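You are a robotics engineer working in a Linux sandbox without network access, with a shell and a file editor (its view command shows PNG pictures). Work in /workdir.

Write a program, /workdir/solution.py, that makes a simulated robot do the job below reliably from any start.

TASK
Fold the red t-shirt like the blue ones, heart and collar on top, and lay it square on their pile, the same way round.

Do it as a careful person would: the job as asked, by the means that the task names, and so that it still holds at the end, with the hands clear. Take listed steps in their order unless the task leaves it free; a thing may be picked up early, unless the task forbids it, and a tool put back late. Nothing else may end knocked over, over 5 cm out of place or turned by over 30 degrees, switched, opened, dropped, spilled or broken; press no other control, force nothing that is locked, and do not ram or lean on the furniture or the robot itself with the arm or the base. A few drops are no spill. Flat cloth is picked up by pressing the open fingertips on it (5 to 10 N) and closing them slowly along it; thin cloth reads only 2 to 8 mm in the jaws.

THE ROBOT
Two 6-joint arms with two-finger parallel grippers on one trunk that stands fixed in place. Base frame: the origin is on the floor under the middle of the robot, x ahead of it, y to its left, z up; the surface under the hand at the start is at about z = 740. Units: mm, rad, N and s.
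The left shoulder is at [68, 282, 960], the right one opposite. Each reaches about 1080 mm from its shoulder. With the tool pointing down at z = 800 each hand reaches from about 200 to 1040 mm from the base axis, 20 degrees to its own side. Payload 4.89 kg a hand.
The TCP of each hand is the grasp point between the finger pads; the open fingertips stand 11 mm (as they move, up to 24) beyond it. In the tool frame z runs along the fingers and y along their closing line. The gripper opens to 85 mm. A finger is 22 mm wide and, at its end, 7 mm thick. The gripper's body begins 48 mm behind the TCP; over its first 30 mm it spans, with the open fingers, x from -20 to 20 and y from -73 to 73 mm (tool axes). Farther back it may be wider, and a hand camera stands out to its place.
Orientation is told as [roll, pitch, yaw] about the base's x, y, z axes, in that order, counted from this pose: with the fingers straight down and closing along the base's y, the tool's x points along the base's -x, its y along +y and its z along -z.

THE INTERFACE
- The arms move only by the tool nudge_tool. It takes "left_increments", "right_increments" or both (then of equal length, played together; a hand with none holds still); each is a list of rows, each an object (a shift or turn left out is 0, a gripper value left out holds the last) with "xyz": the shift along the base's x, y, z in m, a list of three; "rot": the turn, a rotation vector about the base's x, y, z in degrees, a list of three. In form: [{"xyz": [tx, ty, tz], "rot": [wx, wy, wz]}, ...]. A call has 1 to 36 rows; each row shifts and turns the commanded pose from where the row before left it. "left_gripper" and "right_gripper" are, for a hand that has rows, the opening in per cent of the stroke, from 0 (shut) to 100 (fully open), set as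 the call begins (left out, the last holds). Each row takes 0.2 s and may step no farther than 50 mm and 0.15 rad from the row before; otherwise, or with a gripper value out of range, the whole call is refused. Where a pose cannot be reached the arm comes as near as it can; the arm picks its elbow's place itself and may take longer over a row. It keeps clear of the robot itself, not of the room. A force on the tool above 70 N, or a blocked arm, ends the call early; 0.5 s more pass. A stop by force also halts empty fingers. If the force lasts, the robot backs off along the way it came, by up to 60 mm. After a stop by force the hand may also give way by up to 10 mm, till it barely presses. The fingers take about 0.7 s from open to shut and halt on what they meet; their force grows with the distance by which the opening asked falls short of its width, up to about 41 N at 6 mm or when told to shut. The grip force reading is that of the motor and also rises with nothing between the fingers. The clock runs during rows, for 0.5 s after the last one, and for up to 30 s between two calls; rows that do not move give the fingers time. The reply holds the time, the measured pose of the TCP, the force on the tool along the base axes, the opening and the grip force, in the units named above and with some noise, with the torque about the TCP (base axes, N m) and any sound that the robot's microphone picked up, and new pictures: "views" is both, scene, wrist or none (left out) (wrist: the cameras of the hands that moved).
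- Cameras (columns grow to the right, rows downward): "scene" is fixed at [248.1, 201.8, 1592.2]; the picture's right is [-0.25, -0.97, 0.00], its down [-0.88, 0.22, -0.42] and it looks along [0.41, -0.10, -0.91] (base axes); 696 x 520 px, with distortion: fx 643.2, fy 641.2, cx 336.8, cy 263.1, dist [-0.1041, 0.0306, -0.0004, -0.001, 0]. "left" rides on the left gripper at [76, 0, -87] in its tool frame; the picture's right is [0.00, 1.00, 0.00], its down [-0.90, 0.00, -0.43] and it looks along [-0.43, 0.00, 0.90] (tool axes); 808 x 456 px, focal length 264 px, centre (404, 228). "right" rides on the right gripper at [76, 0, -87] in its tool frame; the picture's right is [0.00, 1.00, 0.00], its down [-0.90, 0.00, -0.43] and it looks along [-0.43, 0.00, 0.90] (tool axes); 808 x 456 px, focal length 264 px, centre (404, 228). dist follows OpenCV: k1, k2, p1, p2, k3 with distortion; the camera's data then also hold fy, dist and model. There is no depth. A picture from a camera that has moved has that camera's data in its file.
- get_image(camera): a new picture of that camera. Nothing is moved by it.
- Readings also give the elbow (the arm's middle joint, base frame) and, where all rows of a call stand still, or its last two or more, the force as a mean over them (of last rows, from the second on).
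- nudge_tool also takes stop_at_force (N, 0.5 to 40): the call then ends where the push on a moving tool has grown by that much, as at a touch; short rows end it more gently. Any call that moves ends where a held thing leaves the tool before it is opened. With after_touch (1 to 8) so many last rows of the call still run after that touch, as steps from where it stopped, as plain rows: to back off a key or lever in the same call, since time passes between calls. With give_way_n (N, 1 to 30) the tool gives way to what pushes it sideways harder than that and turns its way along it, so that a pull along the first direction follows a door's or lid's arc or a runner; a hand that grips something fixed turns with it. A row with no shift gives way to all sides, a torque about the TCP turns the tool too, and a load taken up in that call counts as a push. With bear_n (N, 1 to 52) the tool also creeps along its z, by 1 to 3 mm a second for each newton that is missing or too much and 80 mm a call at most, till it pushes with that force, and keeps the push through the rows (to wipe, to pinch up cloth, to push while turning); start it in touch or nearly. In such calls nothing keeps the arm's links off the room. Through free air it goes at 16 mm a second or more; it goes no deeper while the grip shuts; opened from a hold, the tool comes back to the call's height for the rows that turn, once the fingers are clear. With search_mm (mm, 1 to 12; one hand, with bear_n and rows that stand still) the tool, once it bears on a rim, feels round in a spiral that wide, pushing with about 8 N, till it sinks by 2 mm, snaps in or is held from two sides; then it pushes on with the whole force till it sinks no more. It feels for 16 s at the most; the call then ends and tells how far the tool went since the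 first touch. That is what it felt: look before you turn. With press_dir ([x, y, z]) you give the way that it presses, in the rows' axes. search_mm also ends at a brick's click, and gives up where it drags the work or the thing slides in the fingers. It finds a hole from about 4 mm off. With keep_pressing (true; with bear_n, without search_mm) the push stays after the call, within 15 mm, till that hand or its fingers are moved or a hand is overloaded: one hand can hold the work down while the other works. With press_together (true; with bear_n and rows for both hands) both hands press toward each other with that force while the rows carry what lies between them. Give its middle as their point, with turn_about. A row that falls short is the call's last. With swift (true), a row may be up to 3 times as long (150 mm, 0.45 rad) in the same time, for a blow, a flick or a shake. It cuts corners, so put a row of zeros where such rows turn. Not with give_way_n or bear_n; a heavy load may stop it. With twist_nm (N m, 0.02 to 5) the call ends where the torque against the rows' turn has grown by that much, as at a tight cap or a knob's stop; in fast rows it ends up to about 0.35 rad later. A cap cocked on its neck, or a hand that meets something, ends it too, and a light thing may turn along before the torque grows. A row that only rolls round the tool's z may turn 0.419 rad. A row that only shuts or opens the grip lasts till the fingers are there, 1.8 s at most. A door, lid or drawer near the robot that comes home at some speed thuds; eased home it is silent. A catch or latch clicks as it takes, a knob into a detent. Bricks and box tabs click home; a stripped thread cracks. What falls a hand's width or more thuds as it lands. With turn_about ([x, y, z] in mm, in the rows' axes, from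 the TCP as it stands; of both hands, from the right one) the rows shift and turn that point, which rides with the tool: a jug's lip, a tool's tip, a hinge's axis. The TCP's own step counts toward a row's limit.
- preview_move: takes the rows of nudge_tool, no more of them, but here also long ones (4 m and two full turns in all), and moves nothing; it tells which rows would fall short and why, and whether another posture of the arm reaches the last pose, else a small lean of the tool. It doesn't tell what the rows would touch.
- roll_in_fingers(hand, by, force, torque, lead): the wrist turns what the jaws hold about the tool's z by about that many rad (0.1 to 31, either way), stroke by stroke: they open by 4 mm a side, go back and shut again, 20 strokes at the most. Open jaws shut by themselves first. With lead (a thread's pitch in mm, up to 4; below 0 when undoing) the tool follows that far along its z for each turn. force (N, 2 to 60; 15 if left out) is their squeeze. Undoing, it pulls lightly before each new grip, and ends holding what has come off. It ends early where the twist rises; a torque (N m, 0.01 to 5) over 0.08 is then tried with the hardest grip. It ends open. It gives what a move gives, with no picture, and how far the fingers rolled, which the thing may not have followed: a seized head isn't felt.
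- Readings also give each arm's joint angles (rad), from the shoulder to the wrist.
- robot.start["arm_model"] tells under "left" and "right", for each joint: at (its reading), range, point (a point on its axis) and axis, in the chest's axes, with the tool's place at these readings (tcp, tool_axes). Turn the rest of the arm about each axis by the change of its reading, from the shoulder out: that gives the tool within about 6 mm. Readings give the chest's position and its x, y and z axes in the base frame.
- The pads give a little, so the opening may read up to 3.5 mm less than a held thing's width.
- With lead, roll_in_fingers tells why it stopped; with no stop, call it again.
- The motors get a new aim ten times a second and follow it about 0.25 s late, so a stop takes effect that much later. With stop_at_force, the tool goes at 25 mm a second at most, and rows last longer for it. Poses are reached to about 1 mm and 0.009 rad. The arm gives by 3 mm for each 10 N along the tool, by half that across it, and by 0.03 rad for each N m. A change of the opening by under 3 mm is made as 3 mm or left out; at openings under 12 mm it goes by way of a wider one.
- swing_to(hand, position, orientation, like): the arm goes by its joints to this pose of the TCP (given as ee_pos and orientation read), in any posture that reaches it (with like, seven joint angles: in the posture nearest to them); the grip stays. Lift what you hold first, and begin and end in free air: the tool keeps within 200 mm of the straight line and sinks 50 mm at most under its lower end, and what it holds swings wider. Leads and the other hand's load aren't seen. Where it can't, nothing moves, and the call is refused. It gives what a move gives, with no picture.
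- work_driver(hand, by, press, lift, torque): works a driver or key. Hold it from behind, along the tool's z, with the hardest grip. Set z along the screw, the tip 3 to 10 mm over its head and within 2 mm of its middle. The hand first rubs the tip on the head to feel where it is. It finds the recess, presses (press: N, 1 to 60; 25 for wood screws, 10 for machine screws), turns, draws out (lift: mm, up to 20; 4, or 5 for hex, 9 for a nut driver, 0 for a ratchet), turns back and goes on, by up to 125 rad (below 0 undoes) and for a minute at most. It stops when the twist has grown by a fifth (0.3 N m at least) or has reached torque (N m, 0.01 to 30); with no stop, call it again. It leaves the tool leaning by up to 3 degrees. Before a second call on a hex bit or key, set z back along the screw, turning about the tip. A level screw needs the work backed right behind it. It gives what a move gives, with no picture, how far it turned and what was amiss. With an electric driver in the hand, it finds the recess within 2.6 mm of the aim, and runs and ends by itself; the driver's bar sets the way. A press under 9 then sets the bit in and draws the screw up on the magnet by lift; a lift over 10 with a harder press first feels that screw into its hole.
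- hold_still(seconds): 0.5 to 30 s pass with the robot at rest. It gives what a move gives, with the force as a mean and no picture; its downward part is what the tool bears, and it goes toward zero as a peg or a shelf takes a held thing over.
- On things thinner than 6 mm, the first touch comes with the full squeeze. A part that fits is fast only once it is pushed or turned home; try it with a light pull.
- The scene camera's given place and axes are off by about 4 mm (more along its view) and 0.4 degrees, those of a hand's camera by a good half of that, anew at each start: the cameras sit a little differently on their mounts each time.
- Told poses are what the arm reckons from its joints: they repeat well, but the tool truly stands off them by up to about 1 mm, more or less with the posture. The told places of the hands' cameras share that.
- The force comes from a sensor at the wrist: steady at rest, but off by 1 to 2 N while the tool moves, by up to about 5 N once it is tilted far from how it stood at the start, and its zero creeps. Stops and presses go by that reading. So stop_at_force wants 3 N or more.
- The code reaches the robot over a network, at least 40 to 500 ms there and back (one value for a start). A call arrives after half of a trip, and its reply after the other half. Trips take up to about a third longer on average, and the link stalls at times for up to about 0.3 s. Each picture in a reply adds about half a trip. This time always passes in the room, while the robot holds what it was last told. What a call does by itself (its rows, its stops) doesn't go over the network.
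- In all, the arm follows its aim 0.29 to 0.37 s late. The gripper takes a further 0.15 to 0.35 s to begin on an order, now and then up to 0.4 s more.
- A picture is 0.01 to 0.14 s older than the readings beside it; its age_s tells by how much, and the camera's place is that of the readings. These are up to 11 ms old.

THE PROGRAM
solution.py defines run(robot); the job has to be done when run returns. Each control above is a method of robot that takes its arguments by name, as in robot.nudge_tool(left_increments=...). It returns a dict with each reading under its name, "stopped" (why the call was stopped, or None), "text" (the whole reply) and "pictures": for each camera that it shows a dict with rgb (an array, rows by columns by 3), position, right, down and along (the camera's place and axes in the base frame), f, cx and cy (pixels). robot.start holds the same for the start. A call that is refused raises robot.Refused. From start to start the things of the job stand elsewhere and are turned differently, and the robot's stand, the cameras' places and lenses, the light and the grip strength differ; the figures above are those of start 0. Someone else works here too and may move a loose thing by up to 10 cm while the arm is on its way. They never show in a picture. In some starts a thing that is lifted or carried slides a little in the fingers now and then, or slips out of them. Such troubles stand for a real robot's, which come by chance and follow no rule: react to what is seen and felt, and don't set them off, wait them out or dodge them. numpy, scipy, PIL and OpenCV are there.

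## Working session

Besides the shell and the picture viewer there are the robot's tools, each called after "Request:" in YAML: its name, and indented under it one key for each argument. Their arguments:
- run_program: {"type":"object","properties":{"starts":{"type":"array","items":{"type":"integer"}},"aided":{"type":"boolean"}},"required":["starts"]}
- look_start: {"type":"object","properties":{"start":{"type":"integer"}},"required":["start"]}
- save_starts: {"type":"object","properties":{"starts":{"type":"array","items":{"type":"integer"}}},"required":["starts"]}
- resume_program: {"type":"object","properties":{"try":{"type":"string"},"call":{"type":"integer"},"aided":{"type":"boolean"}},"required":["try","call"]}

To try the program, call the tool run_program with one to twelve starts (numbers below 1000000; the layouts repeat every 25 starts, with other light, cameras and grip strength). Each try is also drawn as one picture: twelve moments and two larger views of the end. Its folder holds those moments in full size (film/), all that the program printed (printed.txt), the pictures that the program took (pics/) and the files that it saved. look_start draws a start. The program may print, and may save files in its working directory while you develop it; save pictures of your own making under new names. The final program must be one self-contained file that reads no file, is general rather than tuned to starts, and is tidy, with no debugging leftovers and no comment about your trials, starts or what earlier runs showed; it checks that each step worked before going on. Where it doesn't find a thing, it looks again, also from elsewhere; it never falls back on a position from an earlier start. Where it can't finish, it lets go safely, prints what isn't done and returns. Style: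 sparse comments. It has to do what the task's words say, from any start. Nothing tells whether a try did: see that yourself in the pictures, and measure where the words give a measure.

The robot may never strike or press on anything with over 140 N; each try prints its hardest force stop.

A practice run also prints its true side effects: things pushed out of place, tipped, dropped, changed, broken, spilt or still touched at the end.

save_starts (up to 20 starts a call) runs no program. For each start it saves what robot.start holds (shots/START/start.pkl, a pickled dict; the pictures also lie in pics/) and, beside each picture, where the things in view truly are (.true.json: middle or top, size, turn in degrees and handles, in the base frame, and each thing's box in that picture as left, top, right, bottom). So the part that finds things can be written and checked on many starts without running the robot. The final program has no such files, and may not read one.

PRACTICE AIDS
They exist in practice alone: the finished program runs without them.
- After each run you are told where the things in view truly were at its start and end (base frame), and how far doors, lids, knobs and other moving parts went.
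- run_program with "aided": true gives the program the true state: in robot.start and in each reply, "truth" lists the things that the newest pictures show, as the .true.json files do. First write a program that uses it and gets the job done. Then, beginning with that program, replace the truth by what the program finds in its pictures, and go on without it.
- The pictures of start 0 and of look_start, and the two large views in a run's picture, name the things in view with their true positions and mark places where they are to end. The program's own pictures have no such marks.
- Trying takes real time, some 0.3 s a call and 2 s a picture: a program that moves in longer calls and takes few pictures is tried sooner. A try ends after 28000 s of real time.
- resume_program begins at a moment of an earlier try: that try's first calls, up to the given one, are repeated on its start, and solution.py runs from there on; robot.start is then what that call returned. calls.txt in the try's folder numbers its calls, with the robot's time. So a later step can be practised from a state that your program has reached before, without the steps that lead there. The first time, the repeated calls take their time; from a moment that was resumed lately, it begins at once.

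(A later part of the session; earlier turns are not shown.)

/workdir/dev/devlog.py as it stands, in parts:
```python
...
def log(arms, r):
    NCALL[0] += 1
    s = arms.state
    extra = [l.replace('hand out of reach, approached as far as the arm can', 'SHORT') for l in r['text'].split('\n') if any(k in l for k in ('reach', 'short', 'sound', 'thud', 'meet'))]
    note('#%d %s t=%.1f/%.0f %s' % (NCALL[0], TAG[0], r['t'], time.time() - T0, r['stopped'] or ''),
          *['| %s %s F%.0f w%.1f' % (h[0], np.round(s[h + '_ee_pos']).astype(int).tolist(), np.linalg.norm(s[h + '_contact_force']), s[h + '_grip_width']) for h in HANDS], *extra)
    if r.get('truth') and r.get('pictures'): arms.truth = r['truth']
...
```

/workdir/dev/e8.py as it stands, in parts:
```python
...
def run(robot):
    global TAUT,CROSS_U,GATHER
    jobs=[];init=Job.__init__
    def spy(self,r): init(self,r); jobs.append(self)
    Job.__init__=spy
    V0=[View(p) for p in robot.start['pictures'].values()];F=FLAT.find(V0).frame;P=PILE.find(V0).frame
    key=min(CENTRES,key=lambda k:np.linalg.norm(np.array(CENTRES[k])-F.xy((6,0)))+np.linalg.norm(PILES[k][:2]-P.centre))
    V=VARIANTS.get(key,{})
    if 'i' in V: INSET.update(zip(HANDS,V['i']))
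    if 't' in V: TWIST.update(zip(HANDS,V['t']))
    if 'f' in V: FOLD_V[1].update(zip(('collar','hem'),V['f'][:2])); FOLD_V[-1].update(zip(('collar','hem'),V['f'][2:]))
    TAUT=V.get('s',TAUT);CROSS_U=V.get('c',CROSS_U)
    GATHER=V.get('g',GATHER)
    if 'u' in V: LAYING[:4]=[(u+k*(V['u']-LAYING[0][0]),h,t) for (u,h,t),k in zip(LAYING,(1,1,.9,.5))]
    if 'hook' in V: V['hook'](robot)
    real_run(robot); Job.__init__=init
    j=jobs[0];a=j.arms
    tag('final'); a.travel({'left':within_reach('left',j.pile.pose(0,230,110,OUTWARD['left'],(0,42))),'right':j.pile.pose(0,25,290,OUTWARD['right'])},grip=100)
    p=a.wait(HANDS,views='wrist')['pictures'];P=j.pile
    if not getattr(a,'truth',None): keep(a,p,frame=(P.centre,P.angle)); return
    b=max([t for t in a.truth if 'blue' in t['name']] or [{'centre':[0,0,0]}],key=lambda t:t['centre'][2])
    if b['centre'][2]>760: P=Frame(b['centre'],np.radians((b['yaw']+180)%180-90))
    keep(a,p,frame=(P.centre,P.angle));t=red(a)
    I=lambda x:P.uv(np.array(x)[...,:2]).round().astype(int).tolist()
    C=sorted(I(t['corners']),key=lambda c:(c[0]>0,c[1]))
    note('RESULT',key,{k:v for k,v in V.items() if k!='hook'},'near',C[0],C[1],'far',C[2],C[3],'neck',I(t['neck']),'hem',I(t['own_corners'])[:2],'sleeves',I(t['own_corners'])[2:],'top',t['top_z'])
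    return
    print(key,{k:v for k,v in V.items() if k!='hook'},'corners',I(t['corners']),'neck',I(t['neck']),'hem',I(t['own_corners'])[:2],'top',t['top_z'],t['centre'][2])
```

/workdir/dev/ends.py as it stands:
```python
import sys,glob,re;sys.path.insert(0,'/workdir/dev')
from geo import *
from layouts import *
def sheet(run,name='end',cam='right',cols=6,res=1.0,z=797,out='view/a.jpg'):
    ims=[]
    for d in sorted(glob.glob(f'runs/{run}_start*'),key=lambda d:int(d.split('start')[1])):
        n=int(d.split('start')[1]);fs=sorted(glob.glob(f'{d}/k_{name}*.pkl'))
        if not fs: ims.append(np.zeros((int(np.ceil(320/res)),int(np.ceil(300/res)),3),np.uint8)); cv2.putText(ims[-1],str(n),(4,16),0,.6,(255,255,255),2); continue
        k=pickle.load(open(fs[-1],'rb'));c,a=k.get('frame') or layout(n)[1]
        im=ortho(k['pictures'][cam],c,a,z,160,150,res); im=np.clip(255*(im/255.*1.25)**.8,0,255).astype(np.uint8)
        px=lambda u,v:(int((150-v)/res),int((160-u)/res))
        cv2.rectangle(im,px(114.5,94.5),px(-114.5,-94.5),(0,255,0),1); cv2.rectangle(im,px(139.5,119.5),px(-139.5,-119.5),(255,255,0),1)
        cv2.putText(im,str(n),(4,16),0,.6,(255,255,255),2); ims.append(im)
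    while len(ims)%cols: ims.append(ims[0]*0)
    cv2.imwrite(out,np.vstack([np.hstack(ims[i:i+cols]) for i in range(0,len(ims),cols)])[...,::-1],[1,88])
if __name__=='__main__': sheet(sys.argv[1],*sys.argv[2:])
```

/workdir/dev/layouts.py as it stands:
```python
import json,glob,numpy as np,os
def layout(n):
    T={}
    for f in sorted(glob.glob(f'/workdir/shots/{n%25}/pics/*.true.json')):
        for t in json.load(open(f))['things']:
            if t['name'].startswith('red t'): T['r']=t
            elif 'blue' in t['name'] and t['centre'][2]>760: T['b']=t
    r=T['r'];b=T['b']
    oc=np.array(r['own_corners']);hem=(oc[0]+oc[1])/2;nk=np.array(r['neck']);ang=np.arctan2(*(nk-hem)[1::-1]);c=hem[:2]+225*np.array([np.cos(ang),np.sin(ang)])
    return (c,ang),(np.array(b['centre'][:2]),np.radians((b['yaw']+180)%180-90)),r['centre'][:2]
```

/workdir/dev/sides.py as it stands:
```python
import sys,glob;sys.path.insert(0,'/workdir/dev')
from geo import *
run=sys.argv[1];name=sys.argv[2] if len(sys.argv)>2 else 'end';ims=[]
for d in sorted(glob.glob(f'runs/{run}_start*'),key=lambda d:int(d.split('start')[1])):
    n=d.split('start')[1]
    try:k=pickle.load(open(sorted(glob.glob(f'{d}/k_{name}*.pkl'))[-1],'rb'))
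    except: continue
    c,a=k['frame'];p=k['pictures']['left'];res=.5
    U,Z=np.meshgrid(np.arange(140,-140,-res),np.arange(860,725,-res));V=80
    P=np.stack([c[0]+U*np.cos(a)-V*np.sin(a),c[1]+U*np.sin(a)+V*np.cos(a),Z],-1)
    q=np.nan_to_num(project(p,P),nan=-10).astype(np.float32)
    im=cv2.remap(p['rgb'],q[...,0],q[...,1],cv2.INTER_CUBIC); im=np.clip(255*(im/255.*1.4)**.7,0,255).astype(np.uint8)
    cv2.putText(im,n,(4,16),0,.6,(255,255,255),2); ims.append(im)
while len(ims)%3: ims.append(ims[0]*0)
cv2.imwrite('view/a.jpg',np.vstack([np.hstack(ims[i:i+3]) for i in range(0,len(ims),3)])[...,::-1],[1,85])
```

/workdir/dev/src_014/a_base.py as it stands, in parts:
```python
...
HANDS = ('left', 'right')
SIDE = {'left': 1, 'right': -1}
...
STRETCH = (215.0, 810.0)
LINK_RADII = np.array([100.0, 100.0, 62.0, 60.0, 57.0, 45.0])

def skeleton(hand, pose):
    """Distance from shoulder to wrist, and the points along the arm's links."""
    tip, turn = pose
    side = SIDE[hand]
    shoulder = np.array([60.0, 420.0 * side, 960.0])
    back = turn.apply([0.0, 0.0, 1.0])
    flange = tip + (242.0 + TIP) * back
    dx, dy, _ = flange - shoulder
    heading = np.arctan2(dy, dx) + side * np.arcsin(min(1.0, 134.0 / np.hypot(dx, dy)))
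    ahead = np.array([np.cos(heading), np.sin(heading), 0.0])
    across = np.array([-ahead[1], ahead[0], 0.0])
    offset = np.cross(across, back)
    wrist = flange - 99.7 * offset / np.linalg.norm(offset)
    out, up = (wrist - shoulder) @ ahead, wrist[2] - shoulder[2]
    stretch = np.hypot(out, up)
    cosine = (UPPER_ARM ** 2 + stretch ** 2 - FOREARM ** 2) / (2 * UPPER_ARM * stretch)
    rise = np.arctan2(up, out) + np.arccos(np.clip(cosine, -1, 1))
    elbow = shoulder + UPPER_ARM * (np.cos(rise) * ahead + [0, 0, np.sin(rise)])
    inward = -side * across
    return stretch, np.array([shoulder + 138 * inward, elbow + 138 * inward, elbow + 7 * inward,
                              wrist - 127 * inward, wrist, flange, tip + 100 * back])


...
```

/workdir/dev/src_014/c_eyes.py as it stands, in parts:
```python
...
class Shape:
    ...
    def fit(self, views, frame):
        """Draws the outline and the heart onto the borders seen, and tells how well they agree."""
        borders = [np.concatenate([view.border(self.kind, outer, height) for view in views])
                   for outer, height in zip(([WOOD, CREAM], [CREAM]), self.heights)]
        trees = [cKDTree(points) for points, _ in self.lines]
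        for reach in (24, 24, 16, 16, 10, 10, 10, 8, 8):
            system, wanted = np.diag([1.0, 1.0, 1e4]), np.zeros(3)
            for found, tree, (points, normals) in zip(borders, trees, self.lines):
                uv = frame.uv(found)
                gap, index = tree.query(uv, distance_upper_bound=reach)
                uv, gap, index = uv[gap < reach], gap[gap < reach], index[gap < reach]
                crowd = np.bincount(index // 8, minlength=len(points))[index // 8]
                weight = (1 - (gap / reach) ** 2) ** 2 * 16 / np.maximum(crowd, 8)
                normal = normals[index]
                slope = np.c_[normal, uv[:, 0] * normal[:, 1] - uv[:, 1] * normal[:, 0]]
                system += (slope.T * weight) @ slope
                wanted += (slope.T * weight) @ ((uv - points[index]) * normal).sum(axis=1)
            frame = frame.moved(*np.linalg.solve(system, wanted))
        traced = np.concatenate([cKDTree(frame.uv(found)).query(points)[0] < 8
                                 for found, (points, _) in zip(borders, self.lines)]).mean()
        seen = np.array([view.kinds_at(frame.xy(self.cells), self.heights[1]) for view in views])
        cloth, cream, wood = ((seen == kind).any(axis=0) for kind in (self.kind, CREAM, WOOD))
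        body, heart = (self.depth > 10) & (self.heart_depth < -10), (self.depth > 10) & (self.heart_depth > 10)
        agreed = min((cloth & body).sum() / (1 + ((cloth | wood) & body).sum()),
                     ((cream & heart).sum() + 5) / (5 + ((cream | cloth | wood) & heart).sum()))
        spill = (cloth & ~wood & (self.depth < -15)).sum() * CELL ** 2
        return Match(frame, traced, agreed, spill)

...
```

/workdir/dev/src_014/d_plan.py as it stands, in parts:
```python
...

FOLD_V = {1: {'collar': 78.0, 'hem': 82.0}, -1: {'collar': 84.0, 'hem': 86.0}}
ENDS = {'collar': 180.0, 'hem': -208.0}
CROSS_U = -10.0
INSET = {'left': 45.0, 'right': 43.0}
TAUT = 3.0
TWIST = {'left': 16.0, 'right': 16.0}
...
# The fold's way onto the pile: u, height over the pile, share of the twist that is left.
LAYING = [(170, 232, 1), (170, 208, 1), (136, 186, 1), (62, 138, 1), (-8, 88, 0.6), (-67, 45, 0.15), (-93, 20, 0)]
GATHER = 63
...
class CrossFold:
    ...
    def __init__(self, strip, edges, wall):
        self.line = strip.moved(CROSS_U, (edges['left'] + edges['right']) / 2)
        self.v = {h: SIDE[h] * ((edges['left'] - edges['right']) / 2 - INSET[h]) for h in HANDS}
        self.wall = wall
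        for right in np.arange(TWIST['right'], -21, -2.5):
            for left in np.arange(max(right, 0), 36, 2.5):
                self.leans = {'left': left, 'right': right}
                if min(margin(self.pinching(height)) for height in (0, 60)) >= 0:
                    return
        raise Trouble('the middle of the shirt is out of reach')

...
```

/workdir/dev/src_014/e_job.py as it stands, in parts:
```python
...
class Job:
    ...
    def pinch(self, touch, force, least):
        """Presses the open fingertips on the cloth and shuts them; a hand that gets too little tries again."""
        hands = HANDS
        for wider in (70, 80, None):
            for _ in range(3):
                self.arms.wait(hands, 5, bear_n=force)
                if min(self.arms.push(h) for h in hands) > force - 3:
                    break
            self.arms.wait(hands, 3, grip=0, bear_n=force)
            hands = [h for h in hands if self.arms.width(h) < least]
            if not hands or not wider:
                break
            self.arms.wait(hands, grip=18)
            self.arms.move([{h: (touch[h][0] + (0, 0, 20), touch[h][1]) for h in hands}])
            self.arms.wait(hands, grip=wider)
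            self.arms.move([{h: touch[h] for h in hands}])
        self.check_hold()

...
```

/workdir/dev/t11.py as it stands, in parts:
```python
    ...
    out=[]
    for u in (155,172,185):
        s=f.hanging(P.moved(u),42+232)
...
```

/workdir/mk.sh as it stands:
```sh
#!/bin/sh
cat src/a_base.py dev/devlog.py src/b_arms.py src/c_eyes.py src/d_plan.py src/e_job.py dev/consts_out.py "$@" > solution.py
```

```bash
cd /workdir && python - <<'EOF'
def sub(p,*pairs):
    s=open(p).read()
    for a,b in pairs:
        assert a in s,(p,a)
        s=s.replace(a,b)
    open(p,'w').write(s)
sub('src/b_arms.py') 
sub('src/a_base.py',("57.0, 45.0])","57.0, 57.5])"),("tip + 100 * back","tip + 118 * back"))
sub('src/d_plan.py',("{'collar': 78.0, 'hem': 82.0}","{'collar': 80.0, 'hem': 86.0}"),
 ("INSET = {'left': 45.0, 'right': 43.0}","INSET = {'left': 43.0, 'right': 41.0}\nLEAST_SPAN = 91.0\nLEAN = 13.0"),
 ("(170, 232, 1), (170, 208, 1), (136, 186, 1), (62, 138, 1), (-8, 88, 0.6)","(177, 232, 1), (177, 208, 1), (142, 186, 1), (65, 138, 1), (-8, 88, 0.6)"),
 ("""        self.v = {h: SIDE[h] * ((edges['left'] - edges['right']) / 2 - INSET[h]) for h in HANDS}
""","""        width = max(edges['left'] - edges['right'], LEAST_SPAN + sum(INSET.values()))
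        self.v = {h: SIDE[h] * (width / 2 - INSET[h]) for h in HANDS}
"""),
 ("np.arange(TWIST['right'], -21, -2.5)","np.arange(LEAN, -21, -2.5)"),
 ("np.arange(max(right, 0), 36, 2.5)","np.arange(max(right, 0), 32, 1.0)"))
sub('src/c_eyes.py',("((cream & heart).sum() + 5) / (5 + ((cream | cloth | wood) & heart).sum()))","(((cream | wood) & heart).sum() + 5) / (5 + ((cream | wood | cloth) & heart).sum()))"))
sub('src/e_job.py',("(touch[h][0] + (0, 0, 20), touch[h][1])","(touch[h][0] + touch[h][1].apply([0, 0, 20]), touch[h][1])"))
sub('dev/e8.py',("global TAUT,CROSS_U,GATHER","global TAUT,CROSS_U,GATHER,LEAN,LEAST_SPAN"),("GATHER=V.get('g',GATHER)","GATHER=V.get('g',GATHER);LEAN=V.get('l',LEAN);LEAST_SPAN=V.get('p',LEAST_SPAN)"))
EOF
echo "VARIANTS={}" > dev/v0.py; ./mk.sh dev/e8.py dev/v0.py && timeout 570 python dev/fake.py 2>&1 | cut -c1-250; sed -i "s/for u in (155,172,185)/for u in (177,)/" dev/t11.py; python dev/t11.py
```

```text
0 (659, 139) at 0.9 deg (472, -299) at 0.0 deg {} wall -175 over q6 100 cam (59, 'touch3') T 74 cpu 1  {left: (26.0), right: (13.0)} 
1 (740, 206) at 27.4 deg (714, -356) at -8.0 deg {'lift': (-12, 32, 189)} wall -190 lay q6 -96 cam (61, 'push') T 100 cpu 2  {left: (20.0), right: (8.0)} shift [-30.0, 0.0] 
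2 (590, 157) at 10.2 deg (579, -353) at 27.0 deg {} wall -142 lay q6 -132 cam (59, 'touch3') T 75 cpu 1  {left: (26.0), right: (13.0)} 
3 (618, -9) at -1.0 deg (557, -456) at -9.0 deg {} wall -169 over q6 -106 cam (59, 'touch3') T 75 cpu 1  {left: (26.0), right: (13.0)} 
4 (641, 19) at 23.8 deg (553, -452) at 17.0 deg {} wall -124 lay q6 -134 cam (59, 'touch3') T 75 cpu 1  {left: (26.0), right: (13.0)} 
5 (677, 81) at 1.0 deg (574, -333) at -1.0 deg {} wall -174 over q6 -100 cam (59, 'touch3') T 73 cpu 1  {left: (26.0), right: (13.0)} 
6 (682, 101) at 7.0 deg (658, -320) at -13.0 deg {} wall -190 lay q6 87 cam (59, 'touch3') T 73 cpu 1  {left: (26.0), right: (13.0)} 
7 (691, 112) at 8.3 deg (684, -352) at 22.0 deg {} wall -147 lay q6 -123 cam (59, 'touch3') T 73 cpu 1  {left: (26.0), right: (13.0)} 
8 (634, 94) at 21.0 deg (688, -343) at 12.0 deg {} wall -158 lay q6 -111 cam (59, 'touch3') T 75 cpu 1  {left: (26.0), right: (13.0)} 
9 (660, 64) at 4.1 deg (679, -471) at 25.0 deg {} wall -123 lay q6 -139 cam (59, 'touch3') T 75 cpu 1  {left: (26.0), right: (13.0)} 
10 (644, 22) at 8.1 deg (540, -465) at -10.0 deg {} wall -168 over q6 -107 cam (59, 'touch3') T 76 cpu 1  {left: (26.0), right: (13.0)} 
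11 (667, 63) at 2.4 deg (645, -564) at 18.0 deg {} wall -170 push q6 -142 cam (59, 'touch3') T 97 cpu 1  {left: (26.0), right: (13.0)} shift [0.0, 60.0] 
12 (635, 94) at 11.2 deg (507, -355) at -3.0 deg {} wall -172 lay q6 -102 cam (59, 'touch3') T 75 cpu 1  {left: (26.0), right: (13.0)} 
13 (679, 66) at 19.2 deg (718, -439) at -28.0 deg {} wall -164 push q6 -92 cam (59, 'touch3') T 106 cpu 2  {left: (26.0), right: (13.0)} shift [-140.0, 0.0] 
14 (661, 120) at 11.1 deg (681, -330) at 30.0 deg {} wall -150 lay q6 -130 cam (59, 'touch3') T 73 cpu 1  {left: (26.0), right: (13.0)} 
15 (585, -21) at 9.7 deg (562, -406) at -23.0 deg {} wall -190 over q6 -89 cam (59, 'touch3') T 74 cpu 1  {left: (26.0), right: (13.0)} 
16 (621, -27) at 4.4 deg (577, -437) at -5.0 deg {} wall -165 over q6 -107 cam (59, 'touch3') T 74 cpu 1  {left: (26.0), right: (13.0)} 
17 (694, 116) at 3.6 deg (593, -377) at 0.0 deg {} wall -164 lay q6 -105 cam (59, 'touch3') T 74 cpu 1  {left: (26.0), right: (13.0)} 
18 (591, 114) at 7.7 deg (490, -332) at 5.0 deg {} wall -160 lay q6 -107 cam (59, 'touch3') T 74 cpu 1  {left: (26.0), right: (13.0)} 
19 (691, 115) at 2.9 deg (655, -389) at 33.0 deg {} wall -138 lay q6 -141 cam (59, 'touch3') T 74 cpu 1  {left: (26.0), right: (13.0)} 
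20 (582, -12) at 7.9 deg (659, -402) at 33.0 deg {} wall -135 lay q6 -142 cam (59, 'touch3') T 73 cpu 1  {left: (26.0), right: (13.0)} 
21 (678, 75) at 14.4 deg (627, -393) at 19.0 deg {} wall -139 lay q6 -126 cam (59, 'touch3') T 74 cpu 1  {left: (26.0), right: (13.0)} 
22 (652, -37) at -4.5 deg (556, -442) at 16.0 deg {} wall -127 lay q6 -132 cam (59, 'touch3') T 73 cpu 1  {left: (26.0), right: (13.0)} 
23 (669, 81) at -1.1 deg (678, -422) at 34.0 deg {} wall -133 lay q6 -144 cam (59, 'touch3') T 74 cpu 1  {left: (26.0), right: (13.0)} 
24 (658, 39) at 6.3 deg (706, -418) at -24.0 deg {} wall -169 lay q6 87 cam (59, 'touch3') T 102 cpu 2  {left: (26.0), right: (13.0)} shift [-110.0, 0.0] 
0 (472.0, -299.0, 0) 177: m  69 L[0, 42] R[0, -2]
1 (714.0, -356.0, -8) 177: m -25 L[-60, 54] R[-5, -3]
2 (579.0, -353.0, 27) 177: m  69 L[0, 42] R[0, -2]
3 (557.0, -456.0, -9) 177: m   3 L[-50, 55] R[0, -2]
4 (553.0, -452.0, 17) 177: m  30 L[0, 42] R[0, -2]
5 (574.0, -333.0, -1) 177: m  10 L[0, 42] R[0, -2]
6 (658.0, -320.0, -13) 177: m   7 L[-45, 52] R[0, 2]
7 (684.0, -352.0, 22) 177: m  19 L[0, 42] R[0, -2]
8 (688.0, -343.0, 12) 177: m   5 L[-15, 43] R[0, -2]
9 (679.0, -471.0, 25) 177: m   1 L[-25, 53] R[0, -2]
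10 (540.0, -465.0, -10) 177: m   3 L[-50, 55] R[0, -2]
11 (645.0, -564.0, 18) 177: m -51 L[-35, 65] R[0, -2]
12 (507.0, -355.0, -3) 177: m  37 L[0, 42] R[0, -2]
13 (718.0, -439.0, -28) 177: m-128 L[-65, 37] R[-20, -3]
14 (681.0, -330.0, 30) 177: m  36 L[0, 42] R[0, -3]
15 (562.0, -406.0, -23) 177: m   0 L[-55, 53] R[-10, -3]
16 (577.0, -437.0, -5) 177: m   5 L[-40, 50] R[0, -2]
17 (593.0, -377.0, 0) 177: m   8 L[-15, 43] R[0, -2]
18 (490.0, -332.0, 5) 177: m  69 L[0, 42] R[0, -2]
19 (655.0, -389.0, 33) 177: m  64 L[0, 42] R[0, -2]
20 (659.0, -402.0, 33) 177: m  53 L[0, 42] R[0, -2]
21 (627.0, -393.0, 19) 177: m  25 L[0, 42] R[0, -3]
22 (556.0, -442.0, 16) 177: m  30 L[0, 42] R[0, -3]
23 (678.0, -422.0, 34) 177: m  29 L[0, 42] R[0, -2]
24 (706.0, -418.0, -24) 177: m -98 L[-65, 37] R[-10, 0]
```

```bash
cd /workdir && python - <<'EOF'
import glob,re,numpy as np,collections
D=collections.defaultdict(list)
for f in sorted(glob.glob('runs/01[234]_*/log.txt')):
    cnt=collections.Counter()
    for l in open(f):
        m=re.match(r'#(\d+) (\w+) t=([\d.]+)/\d+ (.*?)\| l \[(.*?)\] F(\d+) w([\d.]+) \| r \[(.*?)\] F(\d+) w([\d.]+)(.*)',l)
        if not m: continue
        D[(m[2],cnt[m[2]])].append((max(int(m[6]),int(m[9])),f[5:17]));cnt[m[2]]+=1
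        if m[11].strip() or m[4].strip(): print(f[5:17],l[:200].strip())
for k,v in D.items(): print(k,len(v),'med',np.median([x[0] for x in v]),max(v),end='; ')
EOF
cat > dev/v16.py <<'EOF'
A=dict(l=10);B=dict(p=97)
VARIANTS={0:{},1:{},2:{},3:{},4:A,6:A,15:A,16:A,18:B,19:B,21:B,22:B}
EOF
./mk.sh dev/e8.py dev/v16.py
```

```text
('shirt', 0) 36 med 1.0 (1, '014_start121'); ('shirt', 1) 36 med 1.0 (2, '013_start79/'); ('touch1', 0) 36 med 1.0 (2, '014_start106'); ('touch1', 1) 36 med 1.0 (2, '014_start102'); ('touch1', 2) 36 med 1.0 (2, '014_start102'); ('touch1', 3) 36 med 9.0 (11, '013_start95/'); ('touch1', 4) 36 med 8.0 (9, '014_start118'); ('lift', 0) 36 med 1.5 (3, '014_start106'); ('lift', 1) 36 med 1.0 (2, '014_start121'); ('lift', 2) 36 med 1.0 (2, '014_start119'); ('lift', 3) 36 med 1.0 (2, '014_start110'); ('shirt', 2) 36 med 1.0 (2, '014_start102'); ('shirt', 3) 36 med 1.0 (2, '014_start102'); ('touch2', 0) 36 med 1.0 (2, '014_start106'); ('touch2', 1) 36 med 1.0 (2, '014_start102'); ('touch2', 2) 36 med 1.0 (2, '014_start102'); ('touch2', 3) 36 med 8.0 (10, '014_start120'); ('touch2', 4) 36 med 7.0 (9, '014_start120'); ('lift', 4) 36 med 1.0 (2, '014_start121'); ('lift', 5) 36 med 1.0 (2, '014_start118'); ('lift', 6) 36 med 1.0 (1, '014_start121'); ('lift', 7) 36 med 1.0 (2, '014_start106'); ('shirt', 4) 36 med 1.0 (1, '014_start121'); ('shirt', 5) 36 med 1.0 (2, '012_start88/'); ('pile', 0) 36 med 1.0 (2, '014_start102'); ('pile', 1) 36 med 1.0 (2, '014_start102'); ('touch3', 0) 36 med 1.0 (3, '014_start106'); ('touch3', 1) 36 med 8.0 (14, '014_start106'); ('touch3', 2) 36 med 8.0 (14, '014_start106'); ('touch3', 3) 36 med 12.0 (16, '014_start106'); ('touch3', 4) 36 med 12.0 (17, '014_start106'); ('touch3', 5) 36 med 14.0 (38, '014_start104'); ('hang', 0) 36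 med 15.5 (25, '014_start106'); ('hang', 1) 36 med 2.0 (5, '014_start106'); ('hang', 2) 36 med 3.5 (6, '013_start76/'); ('over', 0) 36 med 3.0 (7, '013_start76/'); ('over', 1) 36 med 3.0 (7, '013_start76/'); ('over', 2) 36 med 3.0 (8, '013_start76/'); ('lay', 0) 36 med 3.0 (7, '014_start115'); ('lay', 1) 36 med 2.0 (7, '014_start115'); ('lay', 2) 36 med 1.0 (3, '014_start106'); ('end', 0) 36 med 1.0 (2, '013_start81/'); ('end', 1) 36 med 1.0 (2, '014_start119'); ('final', 0) 36 med 2.0 (5, '014_start106'); ('final', 1) 36 med 2.0 (4, '014_start106'); ('push', 0) 4 med 1.0 (1, '013_start99/'); ('push', 1) 4 med 1.0 (1, '013_start76/'); ('push', 2) 4 med 1.0 (2, '013_start76/'); ('push', 3) 4 med 1.0 (1, '013_start99/'); ('pile', 2) 5 med 1.0 (2, '014_start102'); ('pile', 3) 5 med 1.0 (2, '014_start102'); ('push', 4) 4 med 2.0 (2, '013_start76/'); ('push', 5) 4 med 1.0 (2, '012_start86/'); ('push', 6) 4 med 3.0 (7, '013_start99/'); ('push', 7) 4 med 1.0 (2, '012_start88/'); ('end', 2) 4 med 1.0 (1, '013_start99/'); ('end', 3) 4 med 1.0 (1, '013_start99/'); ('touch3', 6) 2 med 14.0 (15, '014_start102'); ('touch2', 5) 1 med 7.0 (7, '012_start93/'); ('touch1', 5) 2 med 8.0 (8, '014_start121'); ('letgo', 0) 1 med 11.0 (11, '014_start102'); ('letgo', 1) 1 med 11.0 (11, '014_start102'); ('shirt', 6) 1 med 2.0 (2, '014_start102'); ('shirt', 7) 1 med 2.0 (2, '014_start102'); ('touch3', 7) 1 med 16.0 (16, '014_start102'); ('touch3', 8) 1 med 17.0 (17, '014_start102'); 
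```

Request:
run_program:
  starts: [125,126,127,128,129,131,140,141,143,144,146,147]
  aided: true

```text
start 125: the program ran to its end; ended at 121 s after 45 calls; force stops 0; side effects: none; picture: runs/016_start125/film.png
truly, at the start (base frame, mm): red t-shirt middle [652.0, 110.0, 742.0], its own corners (two of the hem, then the upper outer ends) [[443.0, 304.0, 742.0], [402.0, -26.0, 742.0], [735.0, -154.0, 743.0], [797.0, 346.0, 743.0]], the middle of its top edge [853.0, 85.0, 742.0], 100% lying open; folded blue t-shirt middle [472.0, -299.0, 771.0], turned -90.0 degrees; folded blue t-shirt middle [482.0, -296.0, 750.0], turned -92.0 degrees
truly, at the end (base frame, mm): red t-shirt middle [455.0, -298.0, 795.0], its own corners (two of the hem, then the upper outer ends) [[547.0, -251.0, 786.0], [561.0, -335.0, 787.0], [493.0, -254.0, 807.0], [504.0, -279.0, 793.0]], the middle of its top edge [566.0, -305.0, 784.0], 28% lying open; folded blue t-shirt middle [472.0, -299.0, 771.0], turned -90.0 degrees; folded blue t-shirt middle [482.0, -296.0, 750.0], turned -92.0 degrees
The shirt is folded and lies on the pile.

start 126: the program ran to its end; ended at 145 s after 56 calls; force stops 0; side effects: none; picture: runs/016_start126/film.png
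truly, at the start (base frame, mm): red t-shirt middle [735.0, 93.0, 742.0], its own corners (two of the hem, then the upper outer ends) [[494.0, 246.0, 742.0], [514.0, -87.0, 742.0], [864.0, -152.0, 743.0], [835.0, 352.0, 743.0]], the middle of its top edge [938.0, 105.0, 742.0], 100% lying open; folded blue t-shirt middle [714.0, -356.0, 771.0], turned -98.0 degrees; folded blue t-shirt middle [724.0, -360.0, 750.0], turned -100.0 degrees
truly, at the end (base frame, mm): red t-shirt middle [694.0, -357.0, 795.0], its own corners (two of the hem, then the upper outer ends) [[804.0, -319.0, 787.0], [788.0, -418.0, 789.0], [746.0, -309.0, 805.0], [746.0, -334.0, 792.0]], the middle of its top edge [799.0, -374.0, 784.0], 27% lying open; folded blue t-shirt middle [701.0, -358.0, 771.0], turned -96.0 degrees; folded blue t-shirt middle [710.0, -362.0, 750.0], turned -99.0 degrees
The shirt is folded and lies on the pile.

start 127: the program ran to its end; ended at 115 s after 44 calls; force stops 0; side effects: none; picture: runs/016_start127/film.png
truly, at the start (base frame, mm): red t-shirt middle [596.0, 158.0, 742.0], its own corners (two of the hem, then the upper outer ends) [[339.0, 281.0, 742.0], [398.0, -47.0, 742.0], [754.0, -70.0, 743.0], [664.0, 427.0, 743.0]], the middle of its top edge [796.0, 194.0, 742.0], 100% lying open; folded blue t-shirt middle [579.0, -353.0, 771.0], turned -63.0 degrees; folded blue t-shirt middle [586.0, -348.0, 750.0], turned -65.0 degrees
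truly, at the end (base frame, mm): red t-shirt middle [565.0, -359.0, 795.0], its own corners (two of the hem, then the upper outer ends) [[648.0, -272.0, 789.0], [677.0, -350.0, 789.0], [573.0, -294.0, 796.0], [564.0, -338.0, 802.0]], the middle of its top edge [663.0, -308.0, 790.0], 27% lying open; folded blue t-shirt middle [579.0, -353.0, 771.0], turned -63.0 degrees; folded blue t-shirt middle [586.0, -348.0, 750.0], turned -65.0 degrees
The shirt is folded and lies on the pile.

start 128: the program ran to its end; ended at 105 s after 45 calls; force stops 0; side effects: none; picture: runs/016_start128/film.png
truly, at the start (base frame, mm): red t-shirt middle [624.0, -9.0, 742.0], its own corners (two of the hem, then the upper outer ends) [[395.0, 162.0, 742.0], [390.0, -171.0, 742.0], [735.0, -263.0, 743.0], [743.0, 241.0, 743.0]], the middle of its top edge [827.0, -12.0, 742.0], 100% lying open; folded blue t-shirt middle [557.0, -456.0, 771.0], turned -99.0 degrees; folded blue t-shirt middle [567.0, -459.0, 750.0], turned -101.0 degrees
truly, at the end (base frame, mm): red t-shirt middle [538.0, -450.0, 796.0], its own corners (two of the hem, then the upper outer ends) [[646.0, -432.0, 792.0], [630.0, -516.0, 792.0], [579.0, -390.0, 799.0], [563.0, -403.0, 803.0]], the middle of its top edge [646.0, -475.0, 783.0], 27% lying open; folded blue t-shirt middle [557.0, -456.0, 771.0], turned -99.0 degrees; folded blue t-shirt middle [567.0, -459.0, 750.0], turned -101.0 degrees
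The shirt is folded and lies on the pile.

start 129: the program ran to its end; ended at 104 s after 44 calls; force stops 0; side effects: none; picture: runs/016_start129/film.png
truly, at the start (base frame, mm): red t-shirt middle [647.0, 22.0, 742.0], its own corners (two of the hem, then the upper outer ends) [[368.0, 80.0, 742.0], [502.0, -224.0, 742.0], [853.0, -163.0, 743.0], [650.0, 299.0, 743.0]], the middle of its top edge [832.0, 103.0, 742.0], 100% lying open; folded blue t-shirt middle [553.0, -452.0, 771.0], turned -73.0 degrees; folded blue t-shirt middle [562.0, -441.0, 750.0], turned -76.0 degrees
truly, at the end (base frame, mm): red t-shirt middle [540.0, -452.0, 794.0], its own corners (two of the hem, then the upper outer ends) [[626.0, -370.0, 788.0], [645.0, -453.0, 790.0], [555.0, -390.0, 795.0], [586.0, -428.0, 788.0]], the middle of its top edge [649.0, -429.0, 785.0], 28% lying open; folded blue t-shirt middle [553.0, -452.0, 771.0], turned -73.0 degrees; folded blue t-shirt middle [562.0, -441.0, 750.0], turned -76.0 degrees
The shirt is folded and lies on the pile.

start 131: the program ran to its end; ended at 117 s after 45 calls; force stops 0; side effects: none; picture: runs/016_start131/film.png
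truly, at the start (base frame, mm): red t-shirt middle [688.0, 82.0, 742.0], its own corners (two of the hem, then the upper outer ends) [[438.0, 219.0, 742.0], [479.0, -112.0, 742.0], [833.0, -155.0, 743.0], [771.0, 346.0, 743.0]], the middle of its top edge [889.0, 106.0, 742.0], 100% lying open; folded blue t-shirt middle [658.0, -320.0, 771.0], turned -103.0 degrees; folded blue t-shirt middle [668.0, -321.0, 750.0], turned -106.0 degrees
truly, at the end (base frame, mm): red t-shirt middle [645.0, -314.0, 795.0], its own corners (two of the hem, then the upper outer ends) [[766.0, -290.0, 786.0], [736.0, -385.0, 788.0], [689.0, -262.0, 796.0], [672.0, -325.0, 794.0]], the middle of its top edge [750.0, -349.0, 785.0], 27% lying open; folded blue t-shirt middle [658.0, -320.0, 771.0], turned -103.0 degrees; folded blue t-shirt middle [668.0, -321.0, 750.0], turned -106.0 degrees
The shirt is folded and lies on the pile.

start 140: the program ran to its end; ended at 112 s after 44 calls; force stops 0; side effects: none; picture: runs/016_start140/film.png
truly, at the start (base frame, mm): red t-shirt middle [591.0, -20.0, 742.0], its own corners (two of the hem, then the upper outer ends) [[335.0, 105.0, 742.0], [391.0, -223.0, 742.0], [747.0, -249.0, 743.0], [662.0, 248.0, 743.0]], the middle of its top edge [791.0, 14.0, 742.0], 100% lying open; folded blue t-shirt middle [562.0, -406.0, 771.0], turned -113.0 degrees; folded blue t-shirt middle [571.0, -402.0, 750.0], turned -115.0 degrees
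truly, at the end (base frame, mm): red t-shirt middle [546.0, -396.0, 796.0], its own corners (two of the hem, then the upper outer ends) [[650.0, -407.0, 786.0], [618.0, -455.0, 787.0], [616.0, -377.0, 808.0], [580.0, -408.0, 809.0]], the middle of its top edge [646.0, -436.0, 783.0], 27% lying open; folded blue t-shirt middle [562.0, -406.0, 771.0], turned -113.0 degrees; folded blue t-shirt middle [571.0, -402.0, 750.0], turned -115.0 degrees
The shirt is folded and lies on the pile.

start 141: the program ran to its end; ended at 115 s after 44 calls; force stops 0; side effects: none; picture: runs/016_start141/film.png
truly, at the start (base frame, mm): red t-shirt middle [628.0, -26.0, 742.0], its own corners (two of the hem, then the upper outer ends) [[384.0, 122.0, 742.0], [410.0, -210.0, 742.0], [762.0, -269.0, 743.0], [723.0, 234.0, 743.0]], the middle of its top edge [830.0, -11.0, 742.0], 100% lying open; folded blue t-shirt middle [577.0, -436.0, 771.0], turned -95.0 degrees; folded blue t-shirt middle [587.0, -438.0, 750.0], turned -98.0 degrees
truly, at the end (base frame, mm): red t-shirt middle [563.0, -430.0, 794.0], its own corners (two of the hem, then the upper outer ends) [[669.0, -354.0, 786.0], [668.0, -479.0, 791.0], [600.0, -375.0, 799.0], [605.0, -419.0, 786.0]], the middle of its top edge [674.0, -446.0, 784.0], 28% lying open; folded blue t-shirt middle [577.0, -436.0, 771.0], turned -95.0 degrees; folded blue t-shirt middle [587.0, -438.0, 750.0], turned -98.0 degrees
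The shirt is folded and lies on the pile.

start 143: the program ran to its end; ended at 112 s after 45 calls; force stops 0; side effects: none; picture: runs/016_start143/film.png
truly, at the start (base frame, mm): red t-shirt middle [597.0, 115.0, 742.0], its own corners (two of the hem, then the upper outer ends) [[346.0, 249.0, 742.0], [390.0, -81.0, 742.0], [744.0, -120.0, 743.0], [677.0, 380.0, 743.0]], the middle of its top edge [798.0, 142.0, 742.0], 100% lying open; folded blue t-shirt middle [490.0, -332.0, 771.0], turned -85.0 degrees; folded blue t-shirt middle [502.0, -324.0, 750.0], turned -87.0 degrees
truly, at the end (base frame, mm): red t-shirt middle [476.0, -331.0, 796.0], its own corners (two of the hem, then the upper outer ends) [[573.0, -306.0, 791.0], [573.0, -336.0, 793.0], [517.0, -271.0, 804.0], [522.0, -333.0, 795.0]], the middle of its top edge [585.0, -328.0, 786.0], 25% lying open; folded blue t-shirt middle [490.0, -332.0, 771.0], turned -85.0 degrees; folded blue t-shirt middle [502.0, -324.0, 750.0], turned -87.0 degrees
The shirt is folded and lies on the pile.

start 144: the program ran to its end; ended at 114 s after 44 calls; force stops 0; side effects: none; picture: runs/016_start144/film.png
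truly, at the start (base frame, mm): red t-shirt middle [690.0, 20.0, 742.0], its own corners (two of the hem, then the upper outer ends) [[462.0, 191.0, 742.0], [455.0, -142.0, 742.0], [800.0, -234.0, 743.0], [810.0, 270.0, 743.0]], the middle of its top edge [893.0, 16.0, 742.0], 100% lying open; folded blue t-shirt middle [656.0, -389.0, 771.0], turned -57.0 degrees; folded blue t-shirt middle [660.0, -384.0, 750.0], turned -60.0 degrees
truly, at the end (base frame, mm): red t-shirt middle [640.0, -392.0, 794.0], its own corners (two of the hem, then the upper outer ends) [[691.0, -271.0, 788.0], [742.0, -360.0, 788.0], [649.0, -320.0, 800.0], [668.0, -360.0, 786.0]], the middle of its top edge [734.0, -334.0, 786.0], 28% lying open; folded blue t-shirt middle [655.0, -389.0, 771.0], turned -57.0 degrees; folded blue t-shirt middle [660.0, -384.0, 750.0], turned -60.0 degrees
The shirt is folded and lies on the pile.

start 146: the program ran to its end; ended at 106 s after 44 calls; force stops 0; side effects: none; picture: runs/016_start146/film.png
truly, at the start (base frame, mm): red t-shirt middle [685.0, 58.0, 742.0], its own corners (two of the hem, then the upper outer ends) [[419.0, 161.0, 742.0], [502.0, -161.0, 742.0], [859.0, -158.0, 743.0], [733.0, 330.0, 743.0]], the middle of its top edge [881.0, 108.0, 742.0], 100% lying open; folded blue t-shirt middle [627.0, -393.0, 771.0], turned -71.0 degrees; folded blue t-shirt middle [636.0, -383.0, 750.0], turned -73.0 degrees
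truly, at the end (base frame, mm): red t-shirt middle [612.0, -396.0, 795.0], its own corners (two of the hem, then the upper outer ends) [[702.0, -350.0, 790.0], [727.0, -400.0, 793.0], [617.0, -340.0, 796.0], [614.0, -355.0, 806.0]], the middle of its top edge [718.0, -359.0, 789.0], 27% lying open; folded blue t-shirt middle [627.0, -393.0, 771.0], turned -71.0 degrees; folded blue t-shirt middle [636.0, -383.0, 750.0], turned -73.0 degrees
The shirt is folded and lies on the pile.

start 147: the program ran to its end; ended at 106 s after 44 calls; force stops 0; side effects: none; picture: runs/016_start147/film.png
truly, at the start (base frame, mm): red t-shirt middle [659.0, -38.0, 742.0], its own corners (two of the hem, then the upper outer ends) [[441.0, 147.0, 742.0], [415.0, -185.0, 742.0], [754.0, -298.0, 743.0], [793.0, 205.0, 743.0]], the middle of its top edge [861.0, -53.0, 742.0], 100% lying open; folded blue t-shirt middle [556.0, -442.0, 771.0], turned -74.0 degrees; folded blue t-shirt middle [566.0, -430.0, 750.0], turned -76.0 degrees
truly, at the end (base frame, mm): red t-shirt middle [539.0, -445.0, 795.0], its own corners (two of the hem, then the upper outer ends) [[627.0, -378.0, 786.0], [647.0, -453.0, 788.0], [551.0, -379.0, 800.0], [593.0, -442.0, 791.0]], the middle of its top edge [644.0, -413.0, 784.0], 27% lying open; folded blue t-shirt middle [556.0, -442.0, 771.0], turned -74.0 degrees; folded blue t-shirt middle [566.0, -430.0, 750.0], turned -76.0 degrees
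The shirt is folded and lies on the pile.
```

```bash
cd /workdir && cat > dev/rep.py <<'EOF'
import glob,re,sys,numpy as np
for f in sorted(glob.glob(f'runs/{sys.argv[1]}_*/log.txt')):
    T=open(f).read();P=[]
    for l in T.split('\n'):
        m=re.match(r'#(\d+) (\w+) t=([\d.]+)/\d+ (.*?)\| l \[(.*?)\] F(\d+) w([\d.]+) \| r \[(.*?)\] F(\d+) w([\d.]+)',l)
        if m: P.append((m[2],np.array(eval(m[5])),int(m[6]),np.array(eval(m[8])),int(m[9]),float(m[7]),float(m[10])))
    try:
        i=[k for k,p in enumerate(P) if p[0]=='touch3'];h=[k for k,p in enumerate(P) if p[0]=='hang'];y=[k for k,p in enumerate(P) if p[0]=='lay']
        le=[round(float(x)) for x in re.findall(r"float64\(([-\d.]+)\)",[l for l in T.split('\n') if l.startswith('cross')][-1])]
        F=lambda k:'%d/%d'%(P[k][2],P[k][4])
        print(f[14:-8],le,'n',len(i),'F',F(i[2]),F(i[-1]),F(h[0]),F(y[0]),'w',P[i[-1]][5:],[l[7:].replace(', ',',') for l in T.split('\n') if l.startswith('RESULT')][0])
    except Exception as e: print(f,e)
EOF
python dev/rep.py 016; python dev/ends.py 016 final && cp view/a.jpg view/b.jpg && python dev/sides.py 016 final
```

```text
125 [100, -89, 20, 13] n 6 F 1/1 10/8 1/1 2/2 w (7.2, 8.0) 0 {} near [-106,-91] [-108,86] far [90,-94] [86,88] neck [94,-6] hem [[75,48],[89,-36]] sleeves [[21,45],[32,20]] top 818.0
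126 [84, 15, 3] n 5 F 1/1 9/9 1/0 2/2 w (6.5, 6.5) 1 {} near [-105,-87] [-102,87] far [91,-97] [93,91] neck [99,-6] hem [[98,50],[93,-51]] sleeves [[40,53],[42,29]] top 815.0
127 [84, -92, 26, 13] n 5 F 1/1 9/8 1/1 3/4 w (6.9, 6.9) 2 {} near [-110,-85] [-105,82] far [83,-97] [93,86] neck [95,2] hem [[98,41],[89,-42]] sleeves [[21,55],[-7,20]] top 817.0
128 [84, -83, 26, 13] n 6 F 3/1 8/11 2/1 2/2 w (8.2, 8.6) 3 {} near [-114,-82] [-108,87] far [96,-82] [90,84] neck [91,-5] hem [[84,38],[81,-48]] sleeves [[11,69],[-2,53]] top 817.0
129 [89, -83, 23, 10] n 5 F 1/0 9/8 2/1 3/1 w (6.9, 7.2) 4 {'l': 10} near [-109,-88] [-111,83] far [98,-83] [84,99] neck [99,-6] hem [[94,57],[88,-28]] sleeves [[20,59],[39,13]] top 817.0
131 [82, -86, 23, 10] n 6 F 2/0 8/8 1/1 2/1 w (6.8, 6.8) 6 {'l': 10} near [-107,-83] [-108,89] far [86,-89] [86,99] neck [96,-8] hem [[98,54],[91,-46]] sleeves [[17,63],[15,-2]] top 816.0
140 [86, -86, 23, 10] n 5 F 1/1 10/10 2/1 3/3 w (6.7, 6.7) 15 {'l': 10} near [-121,-81] [-111,91] far [91,-86] [78,100] neck [89,5] hem [[81,33],[71,-23]] sleeves [[38,48],[17,5]] top 818.0
141 [91, -87, 21, 10] n 5 F 0/0 11/7 2/0 3/2 w (6.8, 8.1) 16 {'l': 10} near [-108,-84] [-108,76] far [92,-88] [75,110] neck [98,-2] hem [[85,90],[94,-35]] sleeves [[18,63],[26,19]] top 826.0
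143 [87, -83, 23, 13] n 6 F 2/1 9/8 1/2 2/3 w (7.6, 6.8) 18 {'p': 97} near [-111,-84] [-107,84] far [89,-92] [93,83] neck [95,-4] hem [[85,19],[82,-11]] sleeves [[32,58],[32,-4]] top 817.0
144 [93, -83, 23, 13] n 5 F 2/1 10/9 2/1 1/2 w (6.1, 6.5) 19 {'p': 97} near [-110,-80] [-110,91] far [95,-77] [88,100] neck [96,3] hem [[94,79],[89,-23]] sleeves [[33,61],[27,17]] top 817.0
146 [86, -95, 23, 13] n 5 F 1/1 11/9 2/1 2/2 w (7.7, 7.9) 21 {'p': 97} near [-105,-90] [-110,82] far [92,-86] [88,92] neck [97,3] hem [[85,16],[92,-39]] sleeves [[8,53],[0,40]] top 816.0
147 [92, -86, 23, 13] n 5 F 2/0 10/8 1/1 2/3 w (6.1, 6.7) 22 {'p': 97} near [-112,-85] [-118,81] far [93,-84] [80,99] neck [93,4] hem [[86,42],[84,-36]] sleeves [[13,62],[36,-10]] top 818.0
```

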